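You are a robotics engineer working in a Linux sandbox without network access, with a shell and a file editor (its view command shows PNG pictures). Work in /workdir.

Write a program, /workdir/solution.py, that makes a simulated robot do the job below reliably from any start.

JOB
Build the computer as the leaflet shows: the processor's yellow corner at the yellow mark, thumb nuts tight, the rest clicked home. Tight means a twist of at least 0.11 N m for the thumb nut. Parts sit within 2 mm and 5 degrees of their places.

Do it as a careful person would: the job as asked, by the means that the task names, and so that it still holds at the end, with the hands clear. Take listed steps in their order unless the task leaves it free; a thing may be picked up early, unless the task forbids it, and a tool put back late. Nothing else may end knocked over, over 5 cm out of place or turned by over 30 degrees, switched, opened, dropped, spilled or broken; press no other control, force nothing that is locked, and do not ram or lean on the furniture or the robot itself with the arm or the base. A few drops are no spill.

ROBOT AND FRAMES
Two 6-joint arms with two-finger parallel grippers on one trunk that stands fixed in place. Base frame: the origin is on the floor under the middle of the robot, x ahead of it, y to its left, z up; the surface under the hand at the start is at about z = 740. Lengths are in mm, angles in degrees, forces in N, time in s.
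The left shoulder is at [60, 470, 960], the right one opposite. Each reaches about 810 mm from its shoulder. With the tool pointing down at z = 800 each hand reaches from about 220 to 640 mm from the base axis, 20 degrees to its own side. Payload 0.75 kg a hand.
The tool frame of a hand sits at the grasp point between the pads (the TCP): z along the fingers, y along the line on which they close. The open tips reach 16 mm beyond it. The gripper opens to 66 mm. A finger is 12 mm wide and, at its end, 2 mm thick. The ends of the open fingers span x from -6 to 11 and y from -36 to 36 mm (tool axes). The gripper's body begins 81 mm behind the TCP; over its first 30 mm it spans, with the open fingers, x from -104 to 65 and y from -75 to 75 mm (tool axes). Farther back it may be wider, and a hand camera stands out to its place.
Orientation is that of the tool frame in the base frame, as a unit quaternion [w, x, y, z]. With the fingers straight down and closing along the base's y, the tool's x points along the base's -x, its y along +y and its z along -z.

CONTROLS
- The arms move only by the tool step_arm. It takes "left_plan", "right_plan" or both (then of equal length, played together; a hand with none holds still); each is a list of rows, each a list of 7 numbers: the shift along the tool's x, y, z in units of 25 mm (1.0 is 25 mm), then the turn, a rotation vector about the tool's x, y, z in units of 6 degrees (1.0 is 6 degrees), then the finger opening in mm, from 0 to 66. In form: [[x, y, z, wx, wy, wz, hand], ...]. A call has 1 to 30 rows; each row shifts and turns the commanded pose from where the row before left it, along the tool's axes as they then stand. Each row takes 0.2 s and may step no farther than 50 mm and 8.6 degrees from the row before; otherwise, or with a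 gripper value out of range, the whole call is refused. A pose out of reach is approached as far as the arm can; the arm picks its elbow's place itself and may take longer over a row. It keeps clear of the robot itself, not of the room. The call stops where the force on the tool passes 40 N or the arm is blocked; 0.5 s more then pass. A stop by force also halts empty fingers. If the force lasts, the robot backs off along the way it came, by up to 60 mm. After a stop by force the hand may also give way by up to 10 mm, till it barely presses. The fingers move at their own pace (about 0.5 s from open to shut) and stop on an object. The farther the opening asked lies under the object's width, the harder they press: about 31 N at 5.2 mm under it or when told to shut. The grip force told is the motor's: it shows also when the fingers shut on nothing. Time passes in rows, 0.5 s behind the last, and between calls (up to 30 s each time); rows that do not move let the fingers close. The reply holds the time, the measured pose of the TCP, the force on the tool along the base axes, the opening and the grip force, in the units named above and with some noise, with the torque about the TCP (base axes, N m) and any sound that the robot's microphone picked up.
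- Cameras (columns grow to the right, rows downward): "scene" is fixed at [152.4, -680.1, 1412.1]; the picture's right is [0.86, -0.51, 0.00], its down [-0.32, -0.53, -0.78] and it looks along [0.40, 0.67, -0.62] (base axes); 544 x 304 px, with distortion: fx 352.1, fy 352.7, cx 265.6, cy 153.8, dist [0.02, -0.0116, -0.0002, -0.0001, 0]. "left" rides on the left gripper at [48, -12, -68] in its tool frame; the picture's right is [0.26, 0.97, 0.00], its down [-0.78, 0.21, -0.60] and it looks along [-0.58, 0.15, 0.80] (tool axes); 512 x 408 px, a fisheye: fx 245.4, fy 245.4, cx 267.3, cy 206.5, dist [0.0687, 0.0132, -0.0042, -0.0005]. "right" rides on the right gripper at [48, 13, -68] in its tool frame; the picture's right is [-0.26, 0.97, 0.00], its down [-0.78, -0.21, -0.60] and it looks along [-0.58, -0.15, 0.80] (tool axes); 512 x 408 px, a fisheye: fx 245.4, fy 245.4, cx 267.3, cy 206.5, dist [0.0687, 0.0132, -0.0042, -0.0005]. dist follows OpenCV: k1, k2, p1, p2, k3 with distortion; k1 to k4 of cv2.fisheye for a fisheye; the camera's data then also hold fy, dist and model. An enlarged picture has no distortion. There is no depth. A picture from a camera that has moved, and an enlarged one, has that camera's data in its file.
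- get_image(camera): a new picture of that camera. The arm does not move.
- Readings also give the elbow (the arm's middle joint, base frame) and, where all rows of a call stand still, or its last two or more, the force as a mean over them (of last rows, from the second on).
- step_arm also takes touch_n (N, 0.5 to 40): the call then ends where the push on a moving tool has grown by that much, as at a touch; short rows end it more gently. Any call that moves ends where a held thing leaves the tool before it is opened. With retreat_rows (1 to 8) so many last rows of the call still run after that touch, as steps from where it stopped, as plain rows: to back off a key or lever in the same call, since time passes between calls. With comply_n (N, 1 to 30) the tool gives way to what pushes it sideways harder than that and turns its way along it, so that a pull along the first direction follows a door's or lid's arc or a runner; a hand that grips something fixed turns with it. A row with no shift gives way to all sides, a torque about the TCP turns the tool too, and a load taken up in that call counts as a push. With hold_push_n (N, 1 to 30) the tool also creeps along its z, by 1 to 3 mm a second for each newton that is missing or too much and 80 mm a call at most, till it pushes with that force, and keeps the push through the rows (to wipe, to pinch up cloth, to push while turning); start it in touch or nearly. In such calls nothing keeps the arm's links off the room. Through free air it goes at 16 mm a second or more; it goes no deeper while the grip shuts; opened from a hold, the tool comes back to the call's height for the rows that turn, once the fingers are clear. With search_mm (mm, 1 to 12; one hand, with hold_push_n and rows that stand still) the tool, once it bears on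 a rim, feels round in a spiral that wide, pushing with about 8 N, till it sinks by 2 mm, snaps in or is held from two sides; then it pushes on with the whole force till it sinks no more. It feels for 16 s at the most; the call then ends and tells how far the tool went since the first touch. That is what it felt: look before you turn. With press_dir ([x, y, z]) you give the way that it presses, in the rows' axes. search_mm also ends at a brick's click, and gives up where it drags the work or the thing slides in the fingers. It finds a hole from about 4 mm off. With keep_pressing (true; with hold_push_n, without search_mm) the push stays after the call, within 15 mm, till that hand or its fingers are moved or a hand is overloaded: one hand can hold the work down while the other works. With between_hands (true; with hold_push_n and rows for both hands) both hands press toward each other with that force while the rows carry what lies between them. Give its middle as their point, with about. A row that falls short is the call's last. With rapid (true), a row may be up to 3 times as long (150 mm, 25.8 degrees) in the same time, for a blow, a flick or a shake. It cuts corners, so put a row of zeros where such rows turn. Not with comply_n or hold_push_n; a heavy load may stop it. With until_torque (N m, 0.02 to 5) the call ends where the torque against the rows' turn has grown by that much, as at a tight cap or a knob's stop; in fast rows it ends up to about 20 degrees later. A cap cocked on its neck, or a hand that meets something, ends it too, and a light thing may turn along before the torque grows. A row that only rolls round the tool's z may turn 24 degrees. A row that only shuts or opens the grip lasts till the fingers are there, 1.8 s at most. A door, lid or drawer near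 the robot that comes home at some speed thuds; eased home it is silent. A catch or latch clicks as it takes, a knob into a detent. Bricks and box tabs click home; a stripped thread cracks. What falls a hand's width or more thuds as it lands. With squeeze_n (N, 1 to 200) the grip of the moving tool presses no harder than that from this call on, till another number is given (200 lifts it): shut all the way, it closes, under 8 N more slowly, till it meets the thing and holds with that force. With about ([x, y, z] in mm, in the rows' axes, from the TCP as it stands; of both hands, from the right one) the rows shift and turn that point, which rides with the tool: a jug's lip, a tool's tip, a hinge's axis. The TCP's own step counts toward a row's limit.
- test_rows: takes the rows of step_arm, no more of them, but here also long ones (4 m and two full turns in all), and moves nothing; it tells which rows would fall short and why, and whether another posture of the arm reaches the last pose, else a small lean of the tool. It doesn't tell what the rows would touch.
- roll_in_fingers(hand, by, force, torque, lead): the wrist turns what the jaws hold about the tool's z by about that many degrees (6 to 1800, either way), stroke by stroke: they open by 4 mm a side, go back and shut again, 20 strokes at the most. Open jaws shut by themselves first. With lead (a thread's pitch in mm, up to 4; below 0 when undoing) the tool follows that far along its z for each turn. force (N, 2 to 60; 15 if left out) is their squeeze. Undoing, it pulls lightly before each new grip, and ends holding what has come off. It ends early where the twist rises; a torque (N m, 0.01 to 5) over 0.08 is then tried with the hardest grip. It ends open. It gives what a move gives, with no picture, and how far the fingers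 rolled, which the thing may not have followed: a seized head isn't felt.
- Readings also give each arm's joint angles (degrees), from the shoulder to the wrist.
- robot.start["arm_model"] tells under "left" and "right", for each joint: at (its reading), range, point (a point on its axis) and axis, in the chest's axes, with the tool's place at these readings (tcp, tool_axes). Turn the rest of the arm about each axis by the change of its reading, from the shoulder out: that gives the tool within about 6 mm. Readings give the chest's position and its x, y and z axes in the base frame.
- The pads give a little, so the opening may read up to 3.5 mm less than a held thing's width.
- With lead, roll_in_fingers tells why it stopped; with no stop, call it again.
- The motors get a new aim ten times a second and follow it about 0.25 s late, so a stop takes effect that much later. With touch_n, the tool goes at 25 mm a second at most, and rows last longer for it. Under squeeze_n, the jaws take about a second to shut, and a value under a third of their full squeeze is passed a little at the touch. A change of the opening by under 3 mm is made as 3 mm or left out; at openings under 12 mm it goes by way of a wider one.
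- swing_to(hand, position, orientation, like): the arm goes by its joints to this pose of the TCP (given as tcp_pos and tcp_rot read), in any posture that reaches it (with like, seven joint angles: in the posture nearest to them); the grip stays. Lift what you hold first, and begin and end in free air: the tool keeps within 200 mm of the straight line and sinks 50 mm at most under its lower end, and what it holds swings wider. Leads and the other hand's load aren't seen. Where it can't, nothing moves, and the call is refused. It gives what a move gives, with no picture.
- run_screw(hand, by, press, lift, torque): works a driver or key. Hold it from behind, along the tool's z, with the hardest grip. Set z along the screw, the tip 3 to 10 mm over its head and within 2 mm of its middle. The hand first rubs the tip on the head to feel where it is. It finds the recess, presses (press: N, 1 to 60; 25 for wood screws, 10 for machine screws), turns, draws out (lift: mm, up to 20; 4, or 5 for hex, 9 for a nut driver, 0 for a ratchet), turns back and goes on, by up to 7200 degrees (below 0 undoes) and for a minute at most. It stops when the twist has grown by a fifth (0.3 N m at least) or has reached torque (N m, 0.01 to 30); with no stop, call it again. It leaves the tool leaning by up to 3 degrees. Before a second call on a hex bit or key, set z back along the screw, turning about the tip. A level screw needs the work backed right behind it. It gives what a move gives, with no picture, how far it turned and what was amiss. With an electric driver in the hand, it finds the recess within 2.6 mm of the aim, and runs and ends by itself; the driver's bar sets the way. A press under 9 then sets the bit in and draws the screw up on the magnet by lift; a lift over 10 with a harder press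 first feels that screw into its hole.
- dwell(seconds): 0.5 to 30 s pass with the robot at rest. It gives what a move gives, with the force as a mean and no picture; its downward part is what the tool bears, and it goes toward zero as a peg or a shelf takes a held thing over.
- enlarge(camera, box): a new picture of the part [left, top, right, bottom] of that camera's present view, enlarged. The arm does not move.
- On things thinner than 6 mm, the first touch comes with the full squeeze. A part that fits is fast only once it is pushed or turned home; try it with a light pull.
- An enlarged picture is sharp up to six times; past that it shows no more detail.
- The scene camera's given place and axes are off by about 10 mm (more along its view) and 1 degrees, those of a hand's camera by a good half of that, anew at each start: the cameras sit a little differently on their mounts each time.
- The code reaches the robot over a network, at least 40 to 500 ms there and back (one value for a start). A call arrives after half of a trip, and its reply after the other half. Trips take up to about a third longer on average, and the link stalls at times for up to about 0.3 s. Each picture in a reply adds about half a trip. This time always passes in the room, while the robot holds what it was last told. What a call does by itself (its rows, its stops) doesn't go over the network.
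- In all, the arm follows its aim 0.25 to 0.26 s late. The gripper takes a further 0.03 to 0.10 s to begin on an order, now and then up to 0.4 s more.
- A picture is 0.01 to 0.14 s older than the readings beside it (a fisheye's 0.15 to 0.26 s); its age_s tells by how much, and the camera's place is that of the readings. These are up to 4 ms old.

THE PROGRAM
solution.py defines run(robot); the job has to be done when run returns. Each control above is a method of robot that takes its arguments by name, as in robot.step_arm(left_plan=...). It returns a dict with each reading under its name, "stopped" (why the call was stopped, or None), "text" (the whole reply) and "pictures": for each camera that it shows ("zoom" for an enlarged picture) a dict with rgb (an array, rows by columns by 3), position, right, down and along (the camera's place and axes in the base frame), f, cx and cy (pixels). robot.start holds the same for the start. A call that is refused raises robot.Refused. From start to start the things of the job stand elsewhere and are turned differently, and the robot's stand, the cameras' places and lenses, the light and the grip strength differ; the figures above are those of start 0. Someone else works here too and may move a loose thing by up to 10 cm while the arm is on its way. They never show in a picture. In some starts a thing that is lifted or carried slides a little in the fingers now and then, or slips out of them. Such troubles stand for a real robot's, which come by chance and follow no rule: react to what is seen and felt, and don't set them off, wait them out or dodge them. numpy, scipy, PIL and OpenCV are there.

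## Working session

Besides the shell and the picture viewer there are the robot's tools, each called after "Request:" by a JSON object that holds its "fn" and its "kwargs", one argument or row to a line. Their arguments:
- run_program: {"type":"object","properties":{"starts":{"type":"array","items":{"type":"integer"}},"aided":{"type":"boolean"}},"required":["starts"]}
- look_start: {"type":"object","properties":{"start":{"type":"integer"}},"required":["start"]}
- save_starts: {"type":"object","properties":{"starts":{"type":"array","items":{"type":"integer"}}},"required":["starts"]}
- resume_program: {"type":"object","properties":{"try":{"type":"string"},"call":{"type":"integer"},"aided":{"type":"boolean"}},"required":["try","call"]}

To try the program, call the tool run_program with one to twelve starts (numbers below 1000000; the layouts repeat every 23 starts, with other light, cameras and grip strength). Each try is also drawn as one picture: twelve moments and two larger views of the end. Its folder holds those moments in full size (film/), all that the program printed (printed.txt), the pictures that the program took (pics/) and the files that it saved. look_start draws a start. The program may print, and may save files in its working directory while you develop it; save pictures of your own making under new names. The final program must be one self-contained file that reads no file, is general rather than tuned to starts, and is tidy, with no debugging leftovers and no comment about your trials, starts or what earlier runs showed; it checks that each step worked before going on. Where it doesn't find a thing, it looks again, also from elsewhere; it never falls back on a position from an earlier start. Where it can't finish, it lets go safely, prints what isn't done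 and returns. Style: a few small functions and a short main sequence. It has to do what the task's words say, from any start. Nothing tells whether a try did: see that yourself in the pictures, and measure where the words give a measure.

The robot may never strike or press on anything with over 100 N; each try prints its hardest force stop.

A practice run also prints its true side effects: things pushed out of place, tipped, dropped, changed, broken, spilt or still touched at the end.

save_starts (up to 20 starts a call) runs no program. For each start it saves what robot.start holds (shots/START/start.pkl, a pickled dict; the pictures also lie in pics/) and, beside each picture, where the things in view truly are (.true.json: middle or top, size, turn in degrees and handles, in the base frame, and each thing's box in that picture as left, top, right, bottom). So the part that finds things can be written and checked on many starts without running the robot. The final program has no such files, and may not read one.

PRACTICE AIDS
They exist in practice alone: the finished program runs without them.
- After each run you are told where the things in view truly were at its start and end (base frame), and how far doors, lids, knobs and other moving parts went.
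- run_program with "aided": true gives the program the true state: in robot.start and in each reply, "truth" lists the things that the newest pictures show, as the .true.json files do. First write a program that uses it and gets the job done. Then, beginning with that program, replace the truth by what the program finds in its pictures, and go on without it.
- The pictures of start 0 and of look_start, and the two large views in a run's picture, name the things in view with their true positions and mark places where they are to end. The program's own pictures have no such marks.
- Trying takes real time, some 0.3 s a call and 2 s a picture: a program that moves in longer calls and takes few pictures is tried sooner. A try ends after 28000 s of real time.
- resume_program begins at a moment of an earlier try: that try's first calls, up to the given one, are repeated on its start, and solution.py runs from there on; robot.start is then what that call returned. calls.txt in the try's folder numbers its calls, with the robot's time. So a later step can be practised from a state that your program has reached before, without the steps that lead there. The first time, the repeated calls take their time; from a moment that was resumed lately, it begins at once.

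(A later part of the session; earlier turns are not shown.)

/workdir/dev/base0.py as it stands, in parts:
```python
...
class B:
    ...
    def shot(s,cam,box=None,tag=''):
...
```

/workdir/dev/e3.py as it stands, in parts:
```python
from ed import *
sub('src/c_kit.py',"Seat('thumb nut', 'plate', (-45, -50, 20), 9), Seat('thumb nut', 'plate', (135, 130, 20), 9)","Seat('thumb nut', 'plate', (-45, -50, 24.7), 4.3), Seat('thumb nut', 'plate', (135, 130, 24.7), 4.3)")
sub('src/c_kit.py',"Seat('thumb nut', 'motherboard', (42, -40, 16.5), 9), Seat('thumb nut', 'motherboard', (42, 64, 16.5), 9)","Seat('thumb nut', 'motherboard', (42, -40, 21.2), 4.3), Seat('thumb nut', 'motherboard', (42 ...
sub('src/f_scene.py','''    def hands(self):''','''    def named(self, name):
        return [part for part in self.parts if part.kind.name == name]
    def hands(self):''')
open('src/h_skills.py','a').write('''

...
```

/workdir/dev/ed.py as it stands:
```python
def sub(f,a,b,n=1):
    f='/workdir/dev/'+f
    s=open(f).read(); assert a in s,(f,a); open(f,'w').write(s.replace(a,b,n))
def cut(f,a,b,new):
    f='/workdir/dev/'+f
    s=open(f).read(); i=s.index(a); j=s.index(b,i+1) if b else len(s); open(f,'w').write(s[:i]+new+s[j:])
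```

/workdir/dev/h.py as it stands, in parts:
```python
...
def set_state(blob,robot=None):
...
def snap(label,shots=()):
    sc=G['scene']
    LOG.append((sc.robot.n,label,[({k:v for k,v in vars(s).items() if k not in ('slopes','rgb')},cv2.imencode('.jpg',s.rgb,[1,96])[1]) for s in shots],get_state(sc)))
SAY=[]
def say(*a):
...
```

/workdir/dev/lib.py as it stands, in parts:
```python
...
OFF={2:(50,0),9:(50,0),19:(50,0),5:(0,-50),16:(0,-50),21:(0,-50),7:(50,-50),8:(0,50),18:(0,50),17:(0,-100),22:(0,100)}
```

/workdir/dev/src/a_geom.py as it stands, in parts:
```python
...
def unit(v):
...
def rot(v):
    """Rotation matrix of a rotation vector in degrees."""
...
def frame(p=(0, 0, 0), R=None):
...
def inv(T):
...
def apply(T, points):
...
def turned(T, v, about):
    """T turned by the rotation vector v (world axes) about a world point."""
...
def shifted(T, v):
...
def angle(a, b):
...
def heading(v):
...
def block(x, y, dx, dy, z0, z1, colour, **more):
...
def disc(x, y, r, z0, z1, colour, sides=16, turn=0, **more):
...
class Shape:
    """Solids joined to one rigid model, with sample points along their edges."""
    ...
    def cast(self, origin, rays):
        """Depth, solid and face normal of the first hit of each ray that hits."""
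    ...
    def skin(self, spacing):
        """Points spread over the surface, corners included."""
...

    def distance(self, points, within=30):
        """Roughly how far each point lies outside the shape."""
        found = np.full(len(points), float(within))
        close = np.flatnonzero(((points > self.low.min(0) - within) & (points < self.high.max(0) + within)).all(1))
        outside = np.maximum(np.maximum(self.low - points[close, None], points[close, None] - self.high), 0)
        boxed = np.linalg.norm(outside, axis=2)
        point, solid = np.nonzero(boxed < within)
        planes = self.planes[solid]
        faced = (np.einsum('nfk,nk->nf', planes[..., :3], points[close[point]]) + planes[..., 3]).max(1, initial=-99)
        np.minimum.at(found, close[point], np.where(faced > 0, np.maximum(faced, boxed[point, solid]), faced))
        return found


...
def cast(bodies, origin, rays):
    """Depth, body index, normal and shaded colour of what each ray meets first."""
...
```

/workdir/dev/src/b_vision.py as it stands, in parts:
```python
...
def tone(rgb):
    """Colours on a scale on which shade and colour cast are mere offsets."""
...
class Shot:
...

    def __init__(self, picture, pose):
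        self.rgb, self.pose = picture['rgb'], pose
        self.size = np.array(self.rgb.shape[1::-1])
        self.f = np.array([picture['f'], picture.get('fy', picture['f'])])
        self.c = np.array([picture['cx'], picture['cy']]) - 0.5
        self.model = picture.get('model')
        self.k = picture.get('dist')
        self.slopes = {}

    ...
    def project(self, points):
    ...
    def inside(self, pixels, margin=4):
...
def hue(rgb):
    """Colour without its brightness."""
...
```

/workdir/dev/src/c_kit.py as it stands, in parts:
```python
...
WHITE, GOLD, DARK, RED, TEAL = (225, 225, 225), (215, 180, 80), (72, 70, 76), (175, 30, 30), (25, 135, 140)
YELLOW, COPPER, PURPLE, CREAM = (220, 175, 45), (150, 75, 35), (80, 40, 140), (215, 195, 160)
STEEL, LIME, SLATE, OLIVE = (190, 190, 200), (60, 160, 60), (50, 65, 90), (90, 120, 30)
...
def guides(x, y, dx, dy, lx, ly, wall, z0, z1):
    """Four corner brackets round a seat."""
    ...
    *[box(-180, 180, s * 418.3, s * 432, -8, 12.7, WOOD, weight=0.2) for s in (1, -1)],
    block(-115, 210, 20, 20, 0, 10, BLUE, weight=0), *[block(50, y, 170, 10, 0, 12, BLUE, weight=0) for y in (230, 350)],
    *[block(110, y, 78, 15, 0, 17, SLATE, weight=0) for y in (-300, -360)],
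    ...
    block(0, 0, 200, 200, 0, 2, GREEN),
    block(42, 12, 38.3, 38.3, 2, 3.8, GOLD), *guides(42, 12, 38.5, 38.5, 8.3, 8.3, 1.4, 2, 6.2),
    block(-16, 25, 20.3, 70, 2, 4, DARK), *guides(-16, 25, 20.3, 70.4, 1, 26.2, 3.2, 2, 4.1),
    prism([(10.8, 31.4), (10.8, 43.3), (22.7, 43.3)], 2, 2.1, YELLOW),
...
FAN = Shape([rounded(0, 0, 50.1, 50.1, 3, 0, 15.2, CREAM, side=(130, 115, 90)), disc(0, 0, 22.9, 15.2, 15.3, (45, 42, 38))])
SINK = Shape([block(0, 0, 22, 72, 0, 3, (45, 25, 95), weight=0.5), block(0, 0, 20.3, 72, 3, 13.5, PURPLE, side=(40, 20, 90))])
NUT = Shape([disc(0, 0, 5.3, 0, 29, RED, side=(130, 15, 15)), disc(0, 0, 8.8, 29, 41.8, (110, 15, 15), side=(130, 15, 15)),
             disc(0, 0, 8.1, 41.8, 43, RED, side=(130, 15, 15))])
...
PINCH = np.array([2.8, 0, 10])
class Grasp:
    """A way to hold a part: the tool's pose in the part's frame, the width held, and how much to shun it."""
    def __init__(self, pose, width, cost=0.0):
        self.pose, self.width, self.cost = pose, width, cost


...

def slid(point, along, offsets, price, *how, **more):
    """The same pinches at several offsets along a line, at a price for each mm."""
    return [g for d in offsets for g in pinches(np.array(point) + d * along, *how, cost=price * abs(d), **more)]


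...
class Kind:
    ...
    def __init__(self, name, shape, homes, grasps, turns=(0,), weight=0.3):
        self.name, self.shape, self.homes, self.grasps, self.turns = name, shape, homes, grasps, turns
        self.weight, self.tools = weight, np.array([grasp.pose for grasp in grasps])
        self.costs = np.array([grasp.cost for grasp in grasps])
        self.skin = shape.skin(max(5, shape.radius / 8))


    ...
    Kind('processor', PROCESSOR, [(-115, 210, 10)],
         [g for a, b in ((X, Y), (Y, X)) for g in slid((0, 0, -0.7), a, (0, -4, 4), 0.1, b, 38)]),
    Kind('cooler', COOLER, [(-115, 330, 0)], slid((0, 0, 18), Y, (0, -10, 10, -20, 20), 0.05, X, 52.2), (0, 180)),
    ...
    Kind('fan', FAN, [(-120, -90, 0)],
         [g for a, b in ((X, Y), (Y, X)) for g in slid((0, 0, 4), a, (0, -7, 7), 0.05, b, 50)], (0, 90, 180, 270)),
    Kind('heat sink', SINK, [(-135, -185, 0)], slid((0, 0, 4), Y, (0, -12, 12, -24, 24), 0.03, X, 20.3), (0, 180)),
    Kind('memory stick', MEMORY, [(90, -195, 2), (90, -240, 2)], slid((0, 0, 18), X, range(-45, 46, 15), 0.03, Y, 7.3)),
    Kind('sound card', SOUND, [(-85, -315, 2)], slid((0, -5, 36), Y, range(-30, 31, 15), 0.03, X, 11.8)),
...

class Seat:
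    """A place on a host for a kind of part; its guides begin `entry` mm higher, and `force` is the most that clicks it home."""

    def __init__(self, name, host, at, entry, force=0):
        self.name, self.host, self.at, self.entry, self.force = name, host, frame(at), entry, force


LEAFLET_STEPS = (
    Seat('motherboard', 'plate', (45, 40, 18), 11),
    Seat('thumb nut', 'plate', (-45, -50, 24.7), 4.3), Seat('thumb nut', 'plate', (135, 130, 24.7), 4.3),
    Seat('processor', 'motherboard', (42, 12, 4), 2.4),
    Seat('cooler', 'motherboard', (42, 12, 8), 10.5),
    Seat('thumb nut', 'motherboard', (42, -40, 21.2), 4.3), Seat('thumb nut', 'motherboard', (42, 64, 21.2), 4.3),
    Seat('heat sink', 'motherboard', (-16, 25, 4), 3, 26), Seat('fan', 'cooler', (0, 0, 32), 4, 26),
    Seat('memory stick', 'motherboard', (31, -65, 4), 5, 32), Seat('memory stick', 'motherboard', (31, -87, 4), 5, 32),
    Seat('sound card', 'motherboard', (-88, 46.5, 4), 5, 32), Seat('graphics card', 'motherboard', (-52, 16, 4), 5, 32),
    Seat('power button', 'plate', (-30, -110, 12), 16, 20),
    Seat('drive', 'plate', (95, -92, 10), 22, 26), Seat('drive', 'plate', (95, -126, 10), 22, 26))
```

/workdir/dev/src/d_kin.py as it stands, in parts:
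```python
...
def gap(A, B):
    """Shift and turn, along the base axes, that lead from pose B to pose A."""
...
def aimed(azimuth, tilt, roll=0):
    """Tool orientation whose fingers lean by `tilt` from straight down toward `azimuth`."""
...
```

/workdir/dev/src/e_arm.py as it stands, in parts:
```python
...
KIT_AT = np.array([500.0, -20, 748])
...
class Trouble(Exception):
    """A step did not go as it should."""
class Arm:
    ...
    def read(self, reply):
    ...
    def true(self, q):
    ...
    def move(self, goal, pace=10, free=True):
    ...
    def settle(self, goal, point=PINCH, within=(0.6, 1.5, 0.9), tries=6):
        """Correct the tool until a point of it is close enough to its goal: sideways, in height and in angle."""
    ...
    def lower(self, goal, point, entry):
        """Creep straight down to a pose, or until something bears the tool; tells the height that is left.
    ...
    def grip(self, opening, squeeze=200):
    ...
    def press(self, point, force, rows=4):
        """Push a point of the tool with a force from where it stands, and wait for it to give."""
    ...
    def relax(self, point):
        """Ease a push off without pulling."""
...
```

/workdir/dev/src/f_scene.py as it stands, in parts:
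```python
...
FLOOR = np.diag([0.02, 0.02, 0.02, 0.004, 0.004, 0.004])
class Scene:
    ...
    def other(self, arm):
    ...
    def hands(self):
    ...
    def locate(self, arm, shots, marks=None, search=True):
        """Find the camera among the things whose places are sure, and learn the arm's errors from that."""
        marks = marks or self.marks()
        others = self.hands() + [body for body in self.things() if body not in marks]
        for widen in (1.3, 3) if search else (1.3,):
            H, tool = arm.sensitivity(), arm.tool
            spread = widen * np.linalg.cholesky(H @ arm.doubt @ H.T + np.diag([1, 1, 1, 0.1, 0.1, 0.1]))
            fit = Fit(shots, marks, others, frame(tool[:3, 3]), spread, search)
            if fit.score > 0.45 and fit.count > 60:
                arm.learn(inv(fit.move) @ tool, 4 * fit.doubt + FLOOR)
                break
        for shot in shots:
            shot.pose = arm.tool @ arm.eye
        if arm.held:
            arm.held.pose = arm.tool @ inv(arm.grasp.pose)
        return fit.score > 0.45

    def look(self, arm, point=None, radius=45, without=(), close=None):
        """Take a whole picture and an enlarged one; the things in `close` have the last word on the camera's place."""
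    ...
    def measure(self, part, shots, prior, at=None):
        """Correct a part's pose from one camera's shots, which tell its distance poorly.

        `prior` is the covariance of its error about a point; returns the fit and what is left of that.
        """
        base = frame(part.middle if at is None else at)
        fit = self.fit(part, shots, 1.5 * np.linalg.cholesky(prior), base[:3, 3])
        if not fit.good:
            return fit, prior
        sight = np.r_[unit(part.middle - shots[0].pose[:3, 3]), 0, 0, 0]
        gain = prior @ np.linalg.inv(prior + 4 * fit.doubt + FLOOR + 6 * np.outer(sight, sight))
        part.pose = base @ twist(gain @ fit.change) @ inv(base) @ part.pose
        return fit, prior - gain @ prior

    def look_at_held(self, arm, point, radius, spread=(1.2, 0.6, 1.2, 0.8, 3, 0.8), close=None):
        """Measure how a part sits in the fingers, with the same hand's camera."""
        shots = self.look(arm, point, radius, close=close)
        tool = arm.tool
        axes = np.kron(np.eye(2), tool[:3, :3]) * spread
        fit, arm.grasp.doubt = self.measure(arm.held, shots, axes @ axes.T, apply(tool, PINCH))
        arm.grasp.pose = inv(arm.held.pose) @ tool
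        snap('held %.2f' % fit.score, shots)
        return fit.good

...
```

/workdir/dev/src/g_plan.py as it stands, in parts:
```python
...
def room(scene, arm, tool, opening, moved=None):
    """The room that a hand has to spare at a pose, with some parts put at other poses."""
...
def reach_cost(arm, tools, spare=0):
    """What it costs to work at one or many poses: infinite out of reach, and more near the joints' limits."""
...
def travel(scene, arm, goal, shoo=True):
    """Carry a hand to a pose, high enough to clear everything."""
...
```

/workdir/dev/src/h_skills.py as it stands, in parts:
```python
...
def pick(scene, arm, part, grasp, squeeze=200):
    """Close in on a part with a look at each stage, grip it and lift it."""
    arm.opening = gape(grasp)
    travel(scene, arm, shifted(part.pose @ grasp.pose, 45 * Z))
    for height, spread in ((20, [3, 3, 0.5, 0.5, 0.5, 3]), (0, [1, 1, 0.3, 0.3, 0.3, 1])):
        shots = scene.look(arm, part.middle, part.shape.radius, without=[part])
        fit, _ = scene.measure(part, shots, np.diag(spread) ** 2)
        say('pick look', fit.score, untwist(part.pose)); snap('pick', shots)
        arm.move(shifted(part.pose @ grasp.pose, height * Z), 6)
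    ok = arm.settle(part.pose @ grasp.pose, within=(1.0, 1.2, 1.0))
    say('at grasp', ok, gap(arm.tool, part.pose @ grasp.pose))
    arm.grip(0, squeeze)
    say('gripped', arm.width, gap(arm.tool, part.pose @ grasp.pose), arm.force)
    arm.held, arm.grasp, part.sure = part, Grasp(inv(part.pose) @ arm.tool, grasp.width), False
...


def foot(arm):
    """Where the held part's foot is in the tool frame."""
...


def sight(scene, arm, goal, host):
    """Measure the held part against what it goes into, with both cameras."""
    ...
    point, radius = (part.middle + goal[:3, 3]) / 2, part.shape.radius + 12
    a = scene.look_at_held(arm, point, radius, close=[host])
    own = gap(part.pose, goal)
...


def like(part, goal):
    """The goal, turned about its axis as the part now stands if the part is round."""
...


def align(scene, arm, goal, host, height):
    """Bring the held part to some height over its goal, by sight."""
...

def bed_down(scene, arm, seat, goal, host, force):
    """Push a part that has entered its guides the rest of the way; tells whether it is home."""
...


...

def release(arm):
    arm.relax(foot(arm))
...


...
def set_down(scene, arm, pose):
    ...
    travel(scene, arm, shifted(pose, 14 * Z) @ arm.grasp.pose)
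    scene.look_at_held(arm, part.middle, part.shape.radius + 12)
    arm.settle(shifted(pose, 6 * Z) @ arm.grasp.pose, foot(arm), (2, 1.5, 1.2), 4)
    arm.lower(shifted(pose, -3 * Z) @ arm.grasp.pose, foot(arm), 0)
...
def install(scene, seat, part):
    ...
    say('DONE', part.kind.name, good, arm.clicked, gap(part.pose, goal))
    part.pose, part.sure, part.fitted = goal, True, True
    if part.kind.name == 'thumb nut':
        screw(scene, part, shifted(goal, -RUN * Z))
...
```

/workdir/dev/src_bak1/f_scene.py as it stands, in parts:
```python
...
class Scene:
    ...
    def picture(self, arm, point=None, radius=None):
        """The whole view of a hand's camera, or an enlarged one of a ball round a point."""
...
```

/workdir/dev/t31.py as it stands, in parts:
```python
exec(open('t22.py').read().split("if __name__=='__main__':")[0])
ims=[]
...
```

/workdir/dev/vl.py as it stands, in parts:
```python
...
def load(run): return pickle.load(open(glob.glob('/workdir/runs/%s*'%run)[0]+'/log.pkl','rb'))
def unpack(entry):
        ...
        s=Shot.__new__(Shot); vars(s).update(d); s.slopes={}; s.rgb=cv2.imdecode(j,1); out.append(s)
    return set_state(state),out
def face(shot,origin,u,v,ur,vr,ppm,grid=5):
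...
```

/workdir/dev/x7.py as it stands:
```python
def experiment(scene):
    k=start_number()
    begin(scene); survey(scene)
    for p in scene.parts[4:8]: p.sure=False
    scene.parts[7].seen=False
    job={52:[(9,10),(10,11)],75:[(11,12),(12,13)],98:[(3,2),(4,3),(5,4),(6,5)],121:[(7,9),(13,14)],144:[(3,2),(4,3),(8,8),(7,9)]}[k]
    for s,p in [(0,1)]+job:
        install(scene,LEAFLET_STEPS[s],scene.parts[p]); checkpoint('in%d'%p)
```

View /workdir/v/a.png

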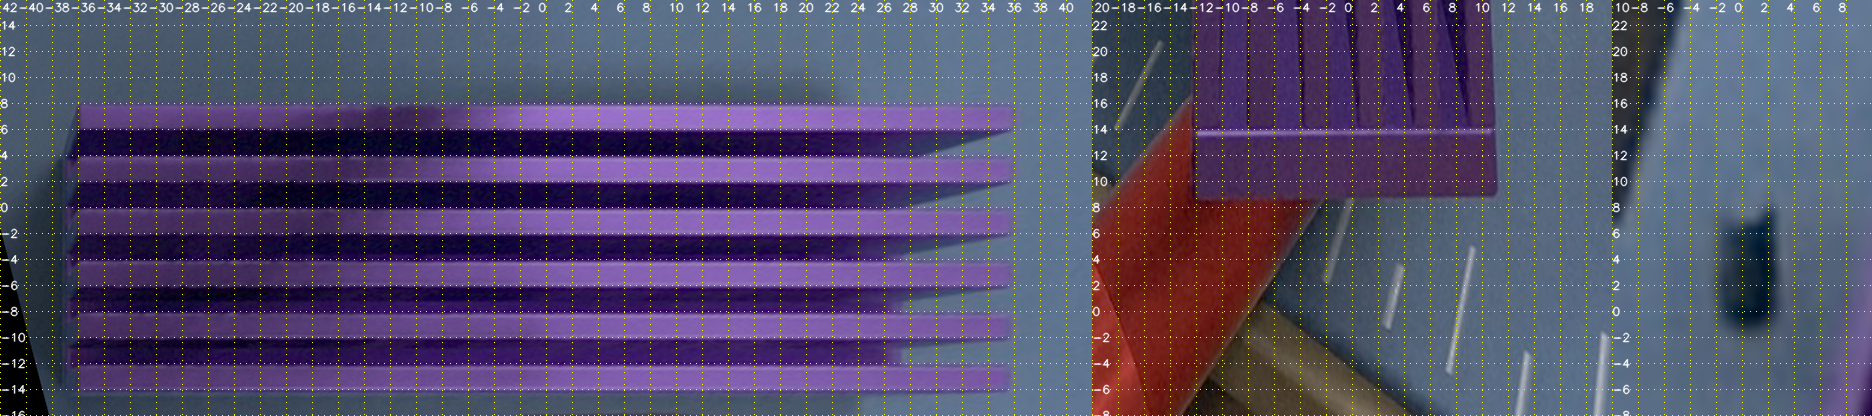

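```bash
cd /workdir/dev; cat > e4.py <<'EOF'
from ed import *
K='src/c_kit.py'
sub(K,"*guides(42, 12, 38.5, 38.5, 8.3, 8.3, 1.4, 2, 6.2)","*guides(42, 12, 38.6, 38.6, 8.3, 8.3, 3, 2, 7)")
sub(K,"block(-16, 25, 20.3, 70, 2, 4, DARK), *guides(-16, 25, 20.3, 70.4, 1, 26.2, 3.2, 2, 4.1)","block(-16, 25, 22.4, 72.4, 2, 4, DARK), *guides(-16, 25, 22.6, 72.6, 3, 26.3, 3, 2, 7)")
cut(K,"SINK = Shape(","NUT = Shape","""SINK = Shape([block(0, 0, 22, 72, 0, 4.5, (40, 15, 85), side=PURPLE),
              *[block(x, 0, 2, 72, 4.5, 14, (125, 80, 170), side=(50, 22, 100), weight=1 if abs(x) > 8 else 0.4)
                for x in range(-10, 11, 4)]])
""")
sub(K,"    block(-115, 210, 20, 20,","    *[disc(-120, y, 2.2, 0, 7, SLATE, sides=6, weight=0) for y in (135, 83, 31, -21)],\n    block(-115, 210, 20, 20,")
sub(K,"slid((0, 0, -0.7), a, (0, -4, 4), 0.1, b, 38)","slid((0, 0, 0.5), a, (0, -4, 4), 0.1, b, 38)")
sub(K,"slid((0, 0, 4), a, (0, -7, 7), 0.05, b, 50)","slid((0, 0, 5.5), a, (0, -7, 7), 0.05, b, 50)")
sub(K,"slid((0, 0, 4), Y, (0, -12, 12, -24, 24), 0.03, X, 20.3)","slid((0, 0, 6), Y, (0, -12, 12, -24, 24), 0.03, X, 22)")
cut(K,"class Seat:",None,'''class Seat:
    """A place on a host for a kind of part.

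    Its guides begin `entry` mm higher, and hold the part from `inside` mm on; `force` is the most that clicks it home.
    """

    def __init__(self, name, host, at, entry, inside, force=0):
        self.name, self.host, self.at, self.entry, self.inside, self.force = name, host, frame(at), entry, inside, force


STEPS = (
    Seat('motherboard', 'plate', (45, 40, 18), 11, 3.5),
    *[Seat('thumb nut', 'plate', (x, y, 24.7), 4.3, 1.5) for x, y in ((-45, -50), (135, 130))],
    Seat('processor', 'motherboard', (42, 12, 4), 3, 4),
    Seat('cooler', 'motherboard', (42, 12, 8), 10.5, 4),
    *[Seat('thumb nut', 'motherboard', (42, y, 21.2), 4.3, 1.5) for y in (-40, 64)],
    Seat('heat sink', 'motherboard', (-16, 25, 4), 3, 3.5, 26),
    Seat('fan', 'cooler', (0, 0, 32), 4, 3.5, 26),
    *[Seat('memory stick', 'motherboard', (31, y, 4), 5, 3.2, 26) for y in (-65, -87)],
    Seat('sound card', 'motherboard', (-88, 46.5, 4), 5, 3.2, 26),
    Seat('graphics card', 'motherboard', (-52, 16, 4), 5, 3.2, 26),
    Seat('power button', 'plate', (-30, -110, 12), 16, 10, 20),
    *[Seat('drive', 'plate', (95, y, 10), 22, 16, 26) for y in (-92, -126)])
''')
sub(K,'''        self.pose, self.width, self.cost = pose, width, cost
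''','''        self.pose, self.width, self.cost, self.meant = pose, width, cost, pose

    def square(self):
        """Let the pads lie flat on the part, as they were meant to."""
        axis, pinch = self.meant[:3, 1], apply(self.pose, PINCH)
        pose = turned(self.pose, np.degrees(np.cross(self.pose[:3, 1], axis)), pinch)
        self.pose = shifted(pose, axis * (axis @ (apply(self.meant, PINCH) - pinch)))
''')
S='src/f_scene.py'
cut(S,"    def look_at_held(",None,'''    def measure_held(self, arm, views):
        """Measure how a part sits in the fingers, from the shots of one or two cameras."""
        tool = arm.tool
        arm.grasp.square()
        for slip in (1, 3):
            arm.held.pose, good = tool @ inv(arm.grasp.pose), False
            axes = np.kron(np.eye(2), tool[:3, :3]) * [1.5 * slip, 0.6, 1.5 * slip, 0.8, 2.5 * slip, 0.8]
            doubt = axes @ axes.T
            for shots in views:
                fit, doubt = self.measure(arm.held, shots, doubt, apply(tool, PINCH))
                good |= fit.good and fit.score > 0.5
                snap('held %.2f' % fit.score, shots)
            if good:
                arm.grasp.pose = inv(arm.held.pose) @ tool
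                break
        arm.held.pose = tool @ inv(arm.grasp.pose)
        return good
''')
sub(S,"prior + 4 * fit.doubt + FLOOR + 6","prior + 4 * fit.doubt + 3 * FLOOR + 6")
H='src/h_skills.py'
cut(H,"    ok = arm.settle(part.pose @ grasp.pose","def foot(",'''    ok = arm.settle(shifted(part.pose @ grasp.pose, 0.4 * Z), within=(1.0, 0.9, 1.0), tries=8)
    say('at grasp', ok, gap(arm.tool, part.pose @ grasp.pose))
    arm.grip(0, squeeze)
    say('gripped', arm.width, gap(arm.tool, part.pose @ grasp.pose), arm.force)
    arm.held, arm.grasp, part.sure = part, Grasp(grasp.pose, grasp.width), False
    arm.grasp.pose = inv(part.pose) @ arm.tool
    arm.move(shifted(arm.tool, 25 * Z), 5)
    ok = scene.measure_held(arm, [scene.look(arm, part.middle, part.shape.radius)])
    say('lifted', ok, arm.width, gap(arm.grasp.pose @ frame(PINCH), grasp.pose @ frame(PINCH)), arm.force)


''')
cut(H,"    a = scene.look_at_held(","def like(",'''    own = scene.look(arm, point, radius, close=[host])
    good = scene.measure_held(arm, [scene.look(scene.other(arm), point, radius, close=[host]), own])
    say('sight', good, gap(part.pose, goal), gap(arm.grasp.pose @ frame(PINCH), arm.grasp.meant @ frame(PINCH)))
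    return good


''')
cut(H,"def bed_down(","def release(",'''def lodged(part, goal, seat):
    """Whether a part is so far into its seat that it can stand there alone."""
    *aside, height = gap(part.pose, goal)[:3]
    return height < seat.inside and np.hypot(*aside) < (2 if height < 1.5 else 1)


def click_home(arm, point, most):
    for push in range(8, most + 1, 6):
        if not arm.clicked:
            arm.press(point, -push * Z)
            say('press', push, apply(arm.tool, point), arm.force, arm.width, arm.q[1])
    return arm.clicked


def insert(scene, arm, seat, goal, host):
    """Peck the held part into its seat, with a fresh look now and then."""
    part, rng = arm.held, np.random.default_rng(len(SAY))
    arm.clicked, rim = False, seat.entry
    for peck in range(24):
        if peck % 4 == 0:
            align(scene, arm, goal, host, rim + 5)
            goal = like(part, goal)
        aim = shifted(goal, np.r_[rng.normal(size=2) * min(0.03 * peck, 0.4), 0])
        left = arm.lower(aim @ arm.grasp.pose, foot(arm), rim)
        say('peck', peck, gap(part.pose, goal), arm.force)
        if left < seat.inside + 1 or arm.clicked:
            if click_home(arm, foot(arm), seat.force):
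                return
            arm.press(foot(arm), -4 * Z)
            if sight(scene, arm, goal, host) and lodged(part, goal, seat):
                return
        arm.relax(foot(arm))
        rim = seat.entry if peck % 4 == 3 or left > seat.entry - 3 else max(left, min(seat.entry, 5))
        arm.move(shifted(goal, (rim + (5 if rim == seat.entry else 3)) * Z) @ arm.grasp.pose, 4, free=rim == seat.entry)
    raise Trouble('the %s does not go into its place' % part.kind.name)


def push_home(scene, part, seat, host):
    """Click a part home with shut fingertips on its top."""
    top = apply(part.pose, [0, 0, part.kind.top])
    options = []
    for arm, azimuth, tilt, roll in product(scene.arms, range(-180, 180, 15), range(0, 46, 15), (0, 180)):
        R = aimed(azimuth, tilt, roll)
        tip = np.array([2.8 - 4.5 * np.sign(R[2, 0]) * (tilt > 0), 0, 15.5])
        tool = frame(top - R @ tip, R)
        options.append((reach_cost(arm, tool, 4) + tilt / 60, arm, tool, tip))
    for cost, arm, tool, tip in sorted(options, key=lambda option: option[0]):
        if cost < np.inf and room(scene, arm, shifted(tool, -4 * Z), 0, {part: shifted(part.pose, -8 * Z)}) > 1:
            break
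    else:
        raise Trouble('no finger reaches the %s' % part.kind.name)
    say('push', arm.side, cost, angle(tool[:3, 2], -Z))
    arm.opening, arm.clicked = 0, False
    travel(scene, arm, shifted(tool, 15 * Z))
    scene.look(arm, top, 40, close=[host])
    arm.settle(shifted(tool, 6 * Z), tip, (1, 2, 2))
    arm.lower(shifted(tool, -2 * Z), tip, 2)
    clicked = click_home(arm, tip, seat.force + 6)
    arm.relax(tip)
    arm.move(shifted(arm.tool, 30 * Z), 5)
    return clicked


''')
sub(H,"    scene.look_at_held(arm, part.middle, part.shape.radius + 12)\n","    scene.measure_held(arm, [scene.look(arm, part.middle, part.shape.radius + 12)])\n")
sub(H,"    part.pose, part.sure, part.fitted = goal, True, True\n","""    if seat.force and not arm.clicked:
        say('pushed', push_home(scene, part, seat, host))
    part.pose, part.sure, part.fitted = goal, True, True
""")
sub(K,"        self.skin = shape","        self.top = shape.high[(shape.low[:, :2] <= 1.5).all(1) & (shape.high[:, :2] >= -1.5).all(1), 2].max()\n        self.skin = shape")
EOF
python e4.py; sed -i 's/LEAFLET_STEPS/STEPS/' t32.py t33.py x7.py; python t32.py '[(0,0)]'
```

```text
(0, 0)
  motherboard    0.3 left  tilt 15 az 0 cam dn off [12. 88. 14.] margin 11.0 room 5.5 0.0s
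  thumb nut      0.5 left  tilt 25 az -60 cam dn off [ 0.  0. 37.] margin 9.3 room 5.5 0.1s
  thumb nut      0.6 left  tilt 30 az -15 cam up off [ 0.  0. 37.] margin 10.8 room 5.4 0.1s
  processor      2.3 left  tilt 50 az 0 cam dn off [0. 0. 8.] margin 4.3 room 2.5 0.2s
  cooler         3.8 left  tilt 45 az -90 cam dn off [ 0. 20. 25.] margin 1.0 room 4.5 0.0s
  thumb nut      0.6 right tilt 35 az 30 cam dn off [ 0.  0. 37.] margin 11.2 room 5.4 0.0s
  thumb nut      0.4 left  tilt 20 az -30 cam dn off [ 0.  0. 37.] margin 10.3 room 5.5 0.1s
   heat sink NONE; relay 1.3063176461407784 ('right', np.float64(0.017665125170257354), array([-150.,    0.,    0.,    0.,    0.,    0.])) 2.7s
  fan            1.2 left  tilt 45 az -0 cam up off [ 0.  0. 13.] margin 8.2 room 5.2 0.0s
  memory stick   0.9 right tilt 40 az 0 cam up off [ 0.  0. 25.] margin 9.5 room 5.6 0.0s
  memory stick   3.0 right tilt 15 az 0 cam dn off [-45.   0.  24.] margin 9.7 room 0.5 0.5s
  sound card     0.7 right tilt 35 az 90 cam up off [ 0. -5. 43.] margin 12.2 room 5.5 0.0s
  graphics card  0.7 right tilt 35 az 90 cam up off [ 0.  0. 55.] margin 10.6 room 5.5 0.0s
  power button   0.3 right tilt 0 az 0 cam dn off [ 0.  0. 23.] margin 22.3 room 3.6 0.9s
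  drive          0.5 right tilt 25 az 0 cam up off [ 0.  0. 85.] margin 15.8 room 5.5 0.0s
  drive          0.3 right tilt 15 az 0 cam dn off [ 0.  0. 84.] margin 12.4 room 5.5 0.0s
```

```bash
cd /workdir/dev; python - <<'EOF'
from ed import *
sub('src/c_kit.py',"slid((0, 0, 18), X, range(-45, 46, 15), 0.03, Y, 7.3)","[g for z in (19, 24) for g in slid((0, 0, z), X, range(-45, 46, 15), 0.04, Y, 7.1, cost=z / 30 - 0.6)]")
sub('src/c_kit.py','''def slid(point, along, offsets, price, *how, **more):''','''def slid(point, along, offsets, price, *how, cost=0.0, **more):''')
sub('src/c_kit.py',"cost=price * abs(d), **more)","cost=cost + price * abs(d), **more)")
EOF
python t32.py '[(0,0)]' | grep memory; cat t19.py; python t19.py | head -30 | cut -c1-330; python -c "
import json,glob
f=glob.glob('/workdir/shots/4/pics/*left*.true.json')[0]; d=json.load(open(f)); print(str(d)[:700])"
```

```text
  memory stick   0.9 right tilt 40 az 0 cam up off [ 0.  0. 26.] margin 9.6 room 5.5 0.0s
  memory stick   1.0 right tilt 30 az 0 cam dn off [ 0.  0. 31.] margin 10.0 room 2.7 0.1s
exec(open('lib.py').read())
homes={'green motherboard':[(50,290)],'processor':[(-115,210)],'copper cooler':[(-115,330)],'thumb nut':[(-120,y) for y in (135,83,31,-21)],'cooler fan':[(-120,-90)],'purple heat sink':[(-135,-185)],'memory stick':[(90,-195),(90,-240)],'sound card':[(-85,-321)],'graphics card':[(-20,-317)],'green power button':[(-140,-290)],'teal drive':[(110,-300),(110,-360)]}
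for n in range(23):
    T=[]
    for m in (n,n+23):
        for f in glob.glob(f'/workdir/shots/{m}/pics/*.true.json'):
            for t in json.load(open(f))['things']:
                if not any(u['name']==t['name'] and np.linalg.norm(np.subtract(u['centre'],t['centre']))<6 for u in T): T.append(t)
    o=KIT_AT+[*OFF.get(n,(0,0)),0]; out=[]
    for t in T:
        c=np.array(t['centre'])-o
        if t['name'] not in homes: out.append(t['name']); continue
        if min(np.linalg.norm(c[:2]-h) for h in homes[t['name']])>2 or t['tilt']>2 or abs(t['yaw']+90)>3: out.append('%s(%d,%d,%d y%d t%d)'%(t['name'].split()[-1],*c,t['yaw']+90,t['tilt']))
    print(n,OFF.get(n,''),len(T),*out)
0  16 nut(-95,64,8 y17 t84) nut(-191,-22,3 y-31 t97) card(-56,-207,8 y-83 t90)
1  16 nut(-93,82,8 y-4 t84) nut(-184,17,5 y-44 t100)
2 (50, 0) 16 nut(-189,160,4 y250 t98) nut(-167,71,8 y235 t84) nut(-188,-1,4 y248 t99) nut(-165,-62,8 y106 t84) sink(-165,-380,7 y-27 t0)
3  16 nut(-202,146,0 y265 t84) nut(-174,63,8 y-43 t84) nut(-199,14,0 y264 t84) nut(-183,-63,5 y-70 t101)
4  16 cooler(-148,359,18 y-86 t0) nut(-114,62,8 y269 t84) sink(-193,96,4 y171 t32)
5 (0, -50) 16 nut(-184,166,5 y267 t100) sink(-165,-370,7 y47 t0) button(-56,-217,13 y87 t0)
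6  16 nut(-182,-30,5 y-79 t101)
7 (50, -50) 16 nut(-210,145,0 y-24 t84) nut(-151,82,8 y262 t84) nut(-203,51,0 y-82 t84) nut(-196,-42,0 y235 t84)
8 (0, 50) 16 nut(-185,194,5 y-79 t100) nut(-144,58,8 y-2 t84) nut(-198,19,0 y262 t84) nut(-182,-61,5 y-84 t102) sink(-187,-150,4 y0 t33)
9 (50, 0) 16 nut(-188,156,4 y252 t99) nut(-192,105,4 y269 t98) nut(-196,39,4 y-79 t98) nut(-186,-107,3 y-23 t97)
10  16 nut(-183,-38,5 y-63 t100) sink(-151,-401,7 y264 t0) button(-72,-221,13 y4 t0)
11  16 nut(-199,97,0 y-76 t84) nut(-194,53,0 y247 t84) nut(-206,-38,0 y56 t83)
12  16 nut(-201,186,0 y248 t84) nut(-198,-65,3 y251 t97)
13  16 nut(-91,77,8 y123 t84) nut(-164,55,8 y-77 t83) nut(-196,-5,0 y-66 t84) sink(-179,-363,7 y39 t0)
14  16 cooler(-140,387,18 y265 t0) nut(-191,178,4 y269 t98) nut(-194,63,0 y-86 t84) sink(-189,-223,3 y179 t28)
15  16 nut(-145,82,8 y143 t84) nut(-187,-124,4 y251 t99)
16 (0, -50) 16 nut(-189,142,5 y-83 t69) nut(-170,80,8 y-40 t82) nut(-191,-7,4 y-86 t98) sink(-169,-378,7 y63 t0)
17 (0, -100) 16 nut(-192,144,0 y-55 t84) nut(-207,101,-1 y183 t79) nut(-198,1,3 y246 t97) fan(-143,-378,7 y188 t0)
18 (0, 50) 16 nut(-184,175,4 y213 t100) nut(-150,85,8 y199 t84) nut(-191,34,3 y-37 t96) nut(-190,-25,4 y242 t97)
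19 (50, 0) 16 nut(-207,-11,0 y-55 t84) sink(-155,-368,7 y-25 t0) button(-126,-219,13 y249 t0)
20  16 cooler(-135,382,18 y102 t0) nut(-97,97,8 y149 t84) nut(-189,2,4 y-56 t98) nut(-203,-100,0 y241 t84)
21 (0, -50) 16 nut(-117,58,8 y-37 t84) nut(-195,33,0 y242 t84) nut(-189,-65,4 y-52 t98) sink(-174,-204,7 y266 t0)
22 (0, 100) 16 nut(-146,77,8 y257 t84) nut(-199,-44,3 y-89 t98) nut(-191,-118,4 y-34 t97) sink(-200,-199,-1 y-3 t0) button(-112,-214,13 y-64 t0)
{'time_s': 0.0, 'things': [{'name': 'green motherboard', 'centre': [550.0, 270.0, 775.0], 'size': [200.0, 200.0, 30.0], 'yaw': -90.0, 'tilt': 0, 'foot_top_z': [760.0, 790.0], 'box': [284, 173, 423, 273]}, {'name': 'processor', 'centre': [385.0, 190.0, 760.0], 'size': [38.0, 38.0, 4.0], 'yaw': -90.0, 'tilt': 0, 'foot_top_z': [758.0, 762.0], 'box': [317, 115, 352, 147]}, {'name': 'copper cooler', 'centre': [352.0, 339.0, 766.0], 'size': [120.0, 55.0, 37.0], 'yaw': -176.0, 'tilt': 0, 'foot_top_z': [748.0, 785.0], 'box': [403, 81, 470, 169]}, {'name': 'thumb nut', 'centre': [380.0, 115.0, 769.0], 'size': [18.0, 18.0, 43.0], 'yaw': -90.0, 'tilt': 0, 'foot_top_z': [748.0, 791.0], 'box': [272, 113,
```

```bash
cd /workdir/dev; cat > src/f_search.py <<'EOF'


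# ---------------------------------------------------------------- finding loose parts by their colours

RESTS = rot(np.array([0 * X, 0 * X, 90 * X, -90 * X, 90 * Y, -90 * Y, 180 * X]))
CELL, CORNER = 3, np.array([-240, -480])


def likeness(a, b):
    """How much two tones look alike, from 0 to 1; shade matters less than hue."""
    d = a - b
    shade = d.mean(-1)
    return np.nan_to_num(np.exp(-((d - shade[..., None]) ** 2).sum(-1) / 0.12 - shade ** 2 / 0.9))


class Evidence:
    """How much more each spot of a shot looks like each colour of a kind of part than like the known things."""

    def __init__(self, shot, kind, things):
        self.shot, self.kind, self.step = shot, kind, 3
        rgb = cv2.blur(shot.rgb, (3, 3))[1::3, 1::3].astype(np.float32)
        pixels = np.dstack(np.indices(rgb.shape[:2])[::-1]) * 3.0 + 1
        depth, index, _, colour = cast(things + shot.hands, shot.pose[:3, 3], shot.rays(pixels.reshape(-1, 2)))
        self.depth, colour = depth.reshape(rgb.shape[:2]) * shot.inside(pixels), colour.reshape(rgb.shape)
        plain = (index.reshape(rgb.shape[:2]) < len(things)) & (colour.max(-1) > 60) & (self.depth > 0)
        tones = tone(rgb * (np.median(colour[plain] / (rgb[plain] + 1), axis=0) if plain.sum() > 300 else 1))
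        usual = np.max([likeness(tones, np.roll(tone(colour), d, (0, 1))) for d in ((0, 0), (0, 1), (1, 0), (0, -1), (-1, 0))], 0)
        like = np.array([likeness(tones, tone(c)) for c in kind.palette])
        self.maps = 0.7 * like + 0.3 * like.max(0) - np.maximum(usual, 0.3)

    def spots(self, points):
        """Row and column of some points, and whether they are in plain view."""
        pixels = self.shot.project(points)
        column, row = np.moveaxis(np.clip(pixels // 3, 0, np.array(self.depth.shape[::-1]) - 1).astype(int), -1, 0)
        far = np.linalg.norm(points - self.shot.pose[:3, 3], axis=-1)
        return row, column, self.shot.inside(pixels) & (far < self.depth[row, column] + 8)

    def weigh(self, poses):
        """For each pose: the evidence under the part's outline, and that outline's area, as shares of its surface."""
        points, normals, colours = self.kind.dots
        eyes = np.einsum('nji,nj->ni', poses[:, :3, :3], self.shot.pose[:3, 3] - poses[:, :3, 3])
        facing = np.maximum((unit(eyes[:, None] - points) * normals).sum(-1), 0) / len(points)
        row, column, seen = self.spots(points @ poses[:, :3, :3].swapaxes(1, 2) + poses[:, None, :3, 3])
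        return np.array([(facing * seen * self.maps[colours, row, column]).sum(1), (facing * seen).sum(1)])


def presence(views, pose):
    """The mean evidence for a part at a pose: clearly above zero if it is there."""
    evidence, area = sum((view.weigh(pose[None])[:, 0] for view in views), np.zeros(2))
    return evidence / (area + 0.03)


def relief(things):
    """The height of the known things over a grid."""
    grid = np.moveaxis(np.indices((150, 320)), 0, -1) * CELL + CORNER
    eye = np.array([0, 0, 9000.0])
    rays = unit(np.c_[grid.reshape(-1, 2), np.zeros(grid.size // 2)] - eye)
    height = np.nan_to_num(eye[2] + rays[:, 2] * cast(things, eye, rays)[0], neginf=-8)
    return np.dstack([grid, height.reshape(grid.shape[:2])])


def rested(kind, ground, places, turns):
    """Poses with the part's middle over some places, let down till they touch; and how far each stands off the ground."""
    points = (kind.hull - kind.shape.middle) @ turns.swapaxes(1, 2)
    cells = np.clip(((points[..., :2] + places[:, None] - CORNER) / CELL).round(), 0, np.array(ground.shape[:2]) - 1).astype(int)
    above = points[..., 2] - ground[cells[..., 0], cells[..., 1], 2]
    poses = np.tile(np.eye(4), (len(turns), 1, 1))
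    poses[:, :3, :3], poses[:, :3, 3] = turns, np.c_[places, -above.min(1)] - turns @ kind.shape.middle
    return poses, above.mean(1) - above.min(1)


def blobs(views, kind, ground):
    """The places where the shots agree best that there is something of a part's colours."""
    total = np.zeros(ground.shape[:2], np.float32)
    for view, height in product(views, (0.5, 1)):
        row, column, seen = view.spots(ground + height * min(kind.shape.middle * 2 - 2 * kind.shape.low.min(0)) * Z)
        total += seen * np.maximum(view.maps.max(0)[row, column], -0.15)
    total = cv2.GaussianBlur(total, (0, 0), kind.shape.radius / 4 / CELL)
    peaks = (total == cv2.dilate(total, np.ones((9, 9)))) & (total > max(0.03, 0.3 * total.max()))
    return ground[peaks][np.argsort(-total[peaks])[:4], :2]


def search(views, kind, ground, place):
    """The resting pose near a place that explains the shots best."""
    rng, count = np.random.default_rng(0), 1500
    places = place + rng.normal(size=(count, 2)) * kind.shape.radius / 4
    turns = rot(np.outer(rng.uniform(0, 360, count), Z)) @ RESTS[rng.integers(len(RESTS), size=count)]
    for size in (1, 1, 0.6, 0.4, 0.25, 0.15, 0):
        poses, height = rested(kind, ground, places, turns)
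        evidence, area = sum(view.weigh(poses) for view in views)
        score = evidence - area.mean() * (0.012 * height - 0.01 * turns[:, 2, 2])
        best = np.argsort(-score)[:30 if size > 0.5 else 8]
        parents = np.r_[best, rng.choice(best, 300)]
        scatter = size * rng.normal(size=(len(parents), 5)) * (np.arange(len(parents)) >= len(best))[:, None]
        places, turns = places[parents] + 3 * scatter[:, :2], rot(scatter[:, 2:] * [7, 7, 10]) @ turns[parents]
    return score[best[0]], poses[best[0]]


def spot(scene, part, shots, anywhere=True):
    """Look for a part in some shots, first where it is thought to be; tells whether it shows."""
    things = [thing for thing in scene.things() if thing is not part]
    views = [Evidence(shot, part.kind, things) for shot in shots]
    before = presence(views, part.pose) if part.seen else -1
    if before < 0.25 and anywhere:
        ground = relief(things)
        found = [search(views, part.kind, ground, place) for place in blobs(views, part.kind, ground)]
        pose = max(found, key=lambda option: option[0])[1] if found else part.pose
        if presence(views, pose) > max(before + 0.1, 0.12):
            part.pose, part.seen, part.sure = pose, True, False
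            return presence(views, pose)
    return before
EOF
python - <<'EOF'
from ed import *
sub('src/c_kit.py',"        self.skin = shape","""        self.palette, *self.dots = shape.dots(300)
        self.hull = shape.skin(shape.radius / 3)
        self.skin = shape""")
sub('src/a_geom.py',"    def distance(self, points, within=30):",'''    def dots(self, count):
        """The shape's colours, and random points of its surface with their normals and the numbers of their colours."""
        hulls = [ConvexHull(s.points) for s in self.solids]
        corners = np.vstack([hull.points[hull.simplices] for hull in hulls])
        normals = np.vstack([hull.equations[:, :3] for hull in hulls])
        solid = np.concatenate([[k] * len(hull.simplices) for k, hull in enumerate(hulls)])
        area = np.linalg.norm(np.cross(corners[:, 1] - corners[:, 0], corners[:, 2] - corners[:, 0]), axis=1)
        rng = np.random.default_rng(0)
        face = np.searchsorted(np.cumsum(area), (np.arange(2 * count) + 0.5) * area.sum() / (2 * count))
        points = np.einsum('nk,nkj->nj', rng.dirichlet([1, 1, 1], len(face)), corners[face])
        bare = np.flatnonzero(np.min([self.distance(points + d * normals[face]) for d in (0.06, 2.2)], 0) > 0.03)
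        bare = bare[np.unique(np.linspace(0, len(bare) - 1, count).astype(int))]
        face = face[bare]
        palette, number = np.unique(self.colours[solid[face], (normals[face, 2] > 0.7).astype(int)], axis=0, return_inverse=True)
        return 0.85 * palette, points[bare], normals[face], number.ravel()

    def distance(self, points, within=30):''')
sub('src/b_vision.py',"    def __init__(self, picture, pose):\n        self.rgb, self.pose = picture['rgb'], pose","    def __init__(self, picture, pose, hands=()):\n        self.rgb, self.pose, self.hands = picture['rgb'], pose, list(hands)")
sub('src/f_scene.py',"            shot.pose = arm.tool @ arm.eye\n        if arm.held:","            shot.pose, shot.hands = arm.tool @ arm.eye, self.hands()\n        if arm.held:")
sub('h.py',"if k not in ('slopes','rgb')}","if k not in ('slopes','rgb','hands')}")
sub('vl.py',"    return set_state(state),out","    sc=set_state(state)\n    for s in out: s.hands=sc.hands()\n    return sc,out")
EOF
cat > t37.py <<'EOF'
exec(open("vl.py").read())
def truth_of(n):
    T=[]
    for m in (n%23,n%23+23):
        for f in glob.glob(f'/workdir/shots/{m}/pics/*.true.json'):
            for t in json.load(open(f))['things']:
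                if not any(u['name']==t['name'] and np.linalg.norm(np.subtract(u['centre'],t['centre']))<6 for u in T): T.append(t)
    o=KIT_AT+[*OFF.get(n%23,(0,0)),0]
    return [(t['name'],np.array(t['centre'])-o,t['yaw']+90,t['tilt']) for t in T]
def old(run):
    L=load(run); shots=[]
    for e in L:
        if e[1]=='survey':
            arms,parts,rest=pickle.loads(e[3]); sc,sh=unpack((e[0],e[1],e[2],pickle.dumps((arms,[],{})))); shots+=sh
    return sc,shots
if __name__=='__main__':
  for n in eval(sys.argv[1]):
    sc,shots=old('025_start%d'%n); T=truth_of(n); t=time.time(); out=[]
    for p in sc.parts[1:]:
        v=spot(sc,p,shots,False); here=any(p.kind.name.split()[-1] in a and np.linalg.norm(c-p.middle)<9 and tl<5 and abs(y)<5 for a,c,y,tl in T)
        out.append('%s%s %.2f'%('' if here else '!',p.kind.name[:4],v)); p.seen=here
    print(n,len(shots),*out,'%.0fs'%(time.time()-t))
    for p in sc.parts[1:]:
        if not p.seen:
            t=time.time(); v=spot(sc,p,shots); a,c,y,tl=min((u for u in T if p.kind.name.split()[-1] in u[0]),key=lambda u:np.linalg.norm(u[1]-p.middle))
            print('   ',p.kind.name,'%.2f'%v,p.middle,p.middle-c,'tilt %.0f/%.0f'%(angle(p.pose[:3,2],Z),tl),'head %.0f %.0f/%.0f'%(heading(p.pose[:3,2]),heading(p.pose[:3,0]),y),'%.1fs'%(time.time()-t))
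EOF
python t37.py '[23,27]'
```

```text
23 8 moth 0.32 proc 0.46 cool 0.31 thum -0.01 !thum -0.80 thum -0.01 !thum -0.85 fan 0.38 heat 0.22 memo -0.10 memo -0.15 !soun -0.64 grap 0.38 powe 0.14 driv -0.23 driv -0.25 7s
    thumb nut -1.00 [-120.    83.    21.5] [-25.   19.   13.5] tilt 0/84 head 0 0/17 3.5s
    thumb nut -1.00 [-120.   -21.    21.5] [  0.  -52.    0.5] tilt 0/0 head 0 0/0 3.5s
    sound card 0.21 [ -55.91 -208.99    7.74] [ 0.09 -1.99 -0.26] tilt 90/90 head 92 167/-83 6.7s
27 8 moth 0.34 proc 0.45 !cool -0.39 thum -0.01 !thum -0.70 thum 0.02 thum -0.02 fan 0.42 !heat -0.73 memo -0.11 memo -0.11 soun -0.05 grap 0.40 powe 0.18 driv -0.19 driv -0.23 7s
    cooler 0.16 [-268.85 -392.55   10.  ] [-148.85 -302.55    3.  ] tilt 180/0 head 139 -131/0 6.8s
    thumb nut -1.00 [-120.    83.    21.5] [-6.  21.  13.5] tilt 0/84 head 0 0/269 2.1s
    heat sink 0.27 [-193.96   95.16   -0.84] [-0.96 -0.84 -4.84] tilt 0/32 head 155 174/171 1.7s/workdir/dev/src/f_search.py:24: RuntimeWarning: invalid value encountered in multiply
  self.depth, colour = depth.reshape(rgb.shape[:2]) * shot.inside(pixels), colour.reshape(rgb.shape)
```

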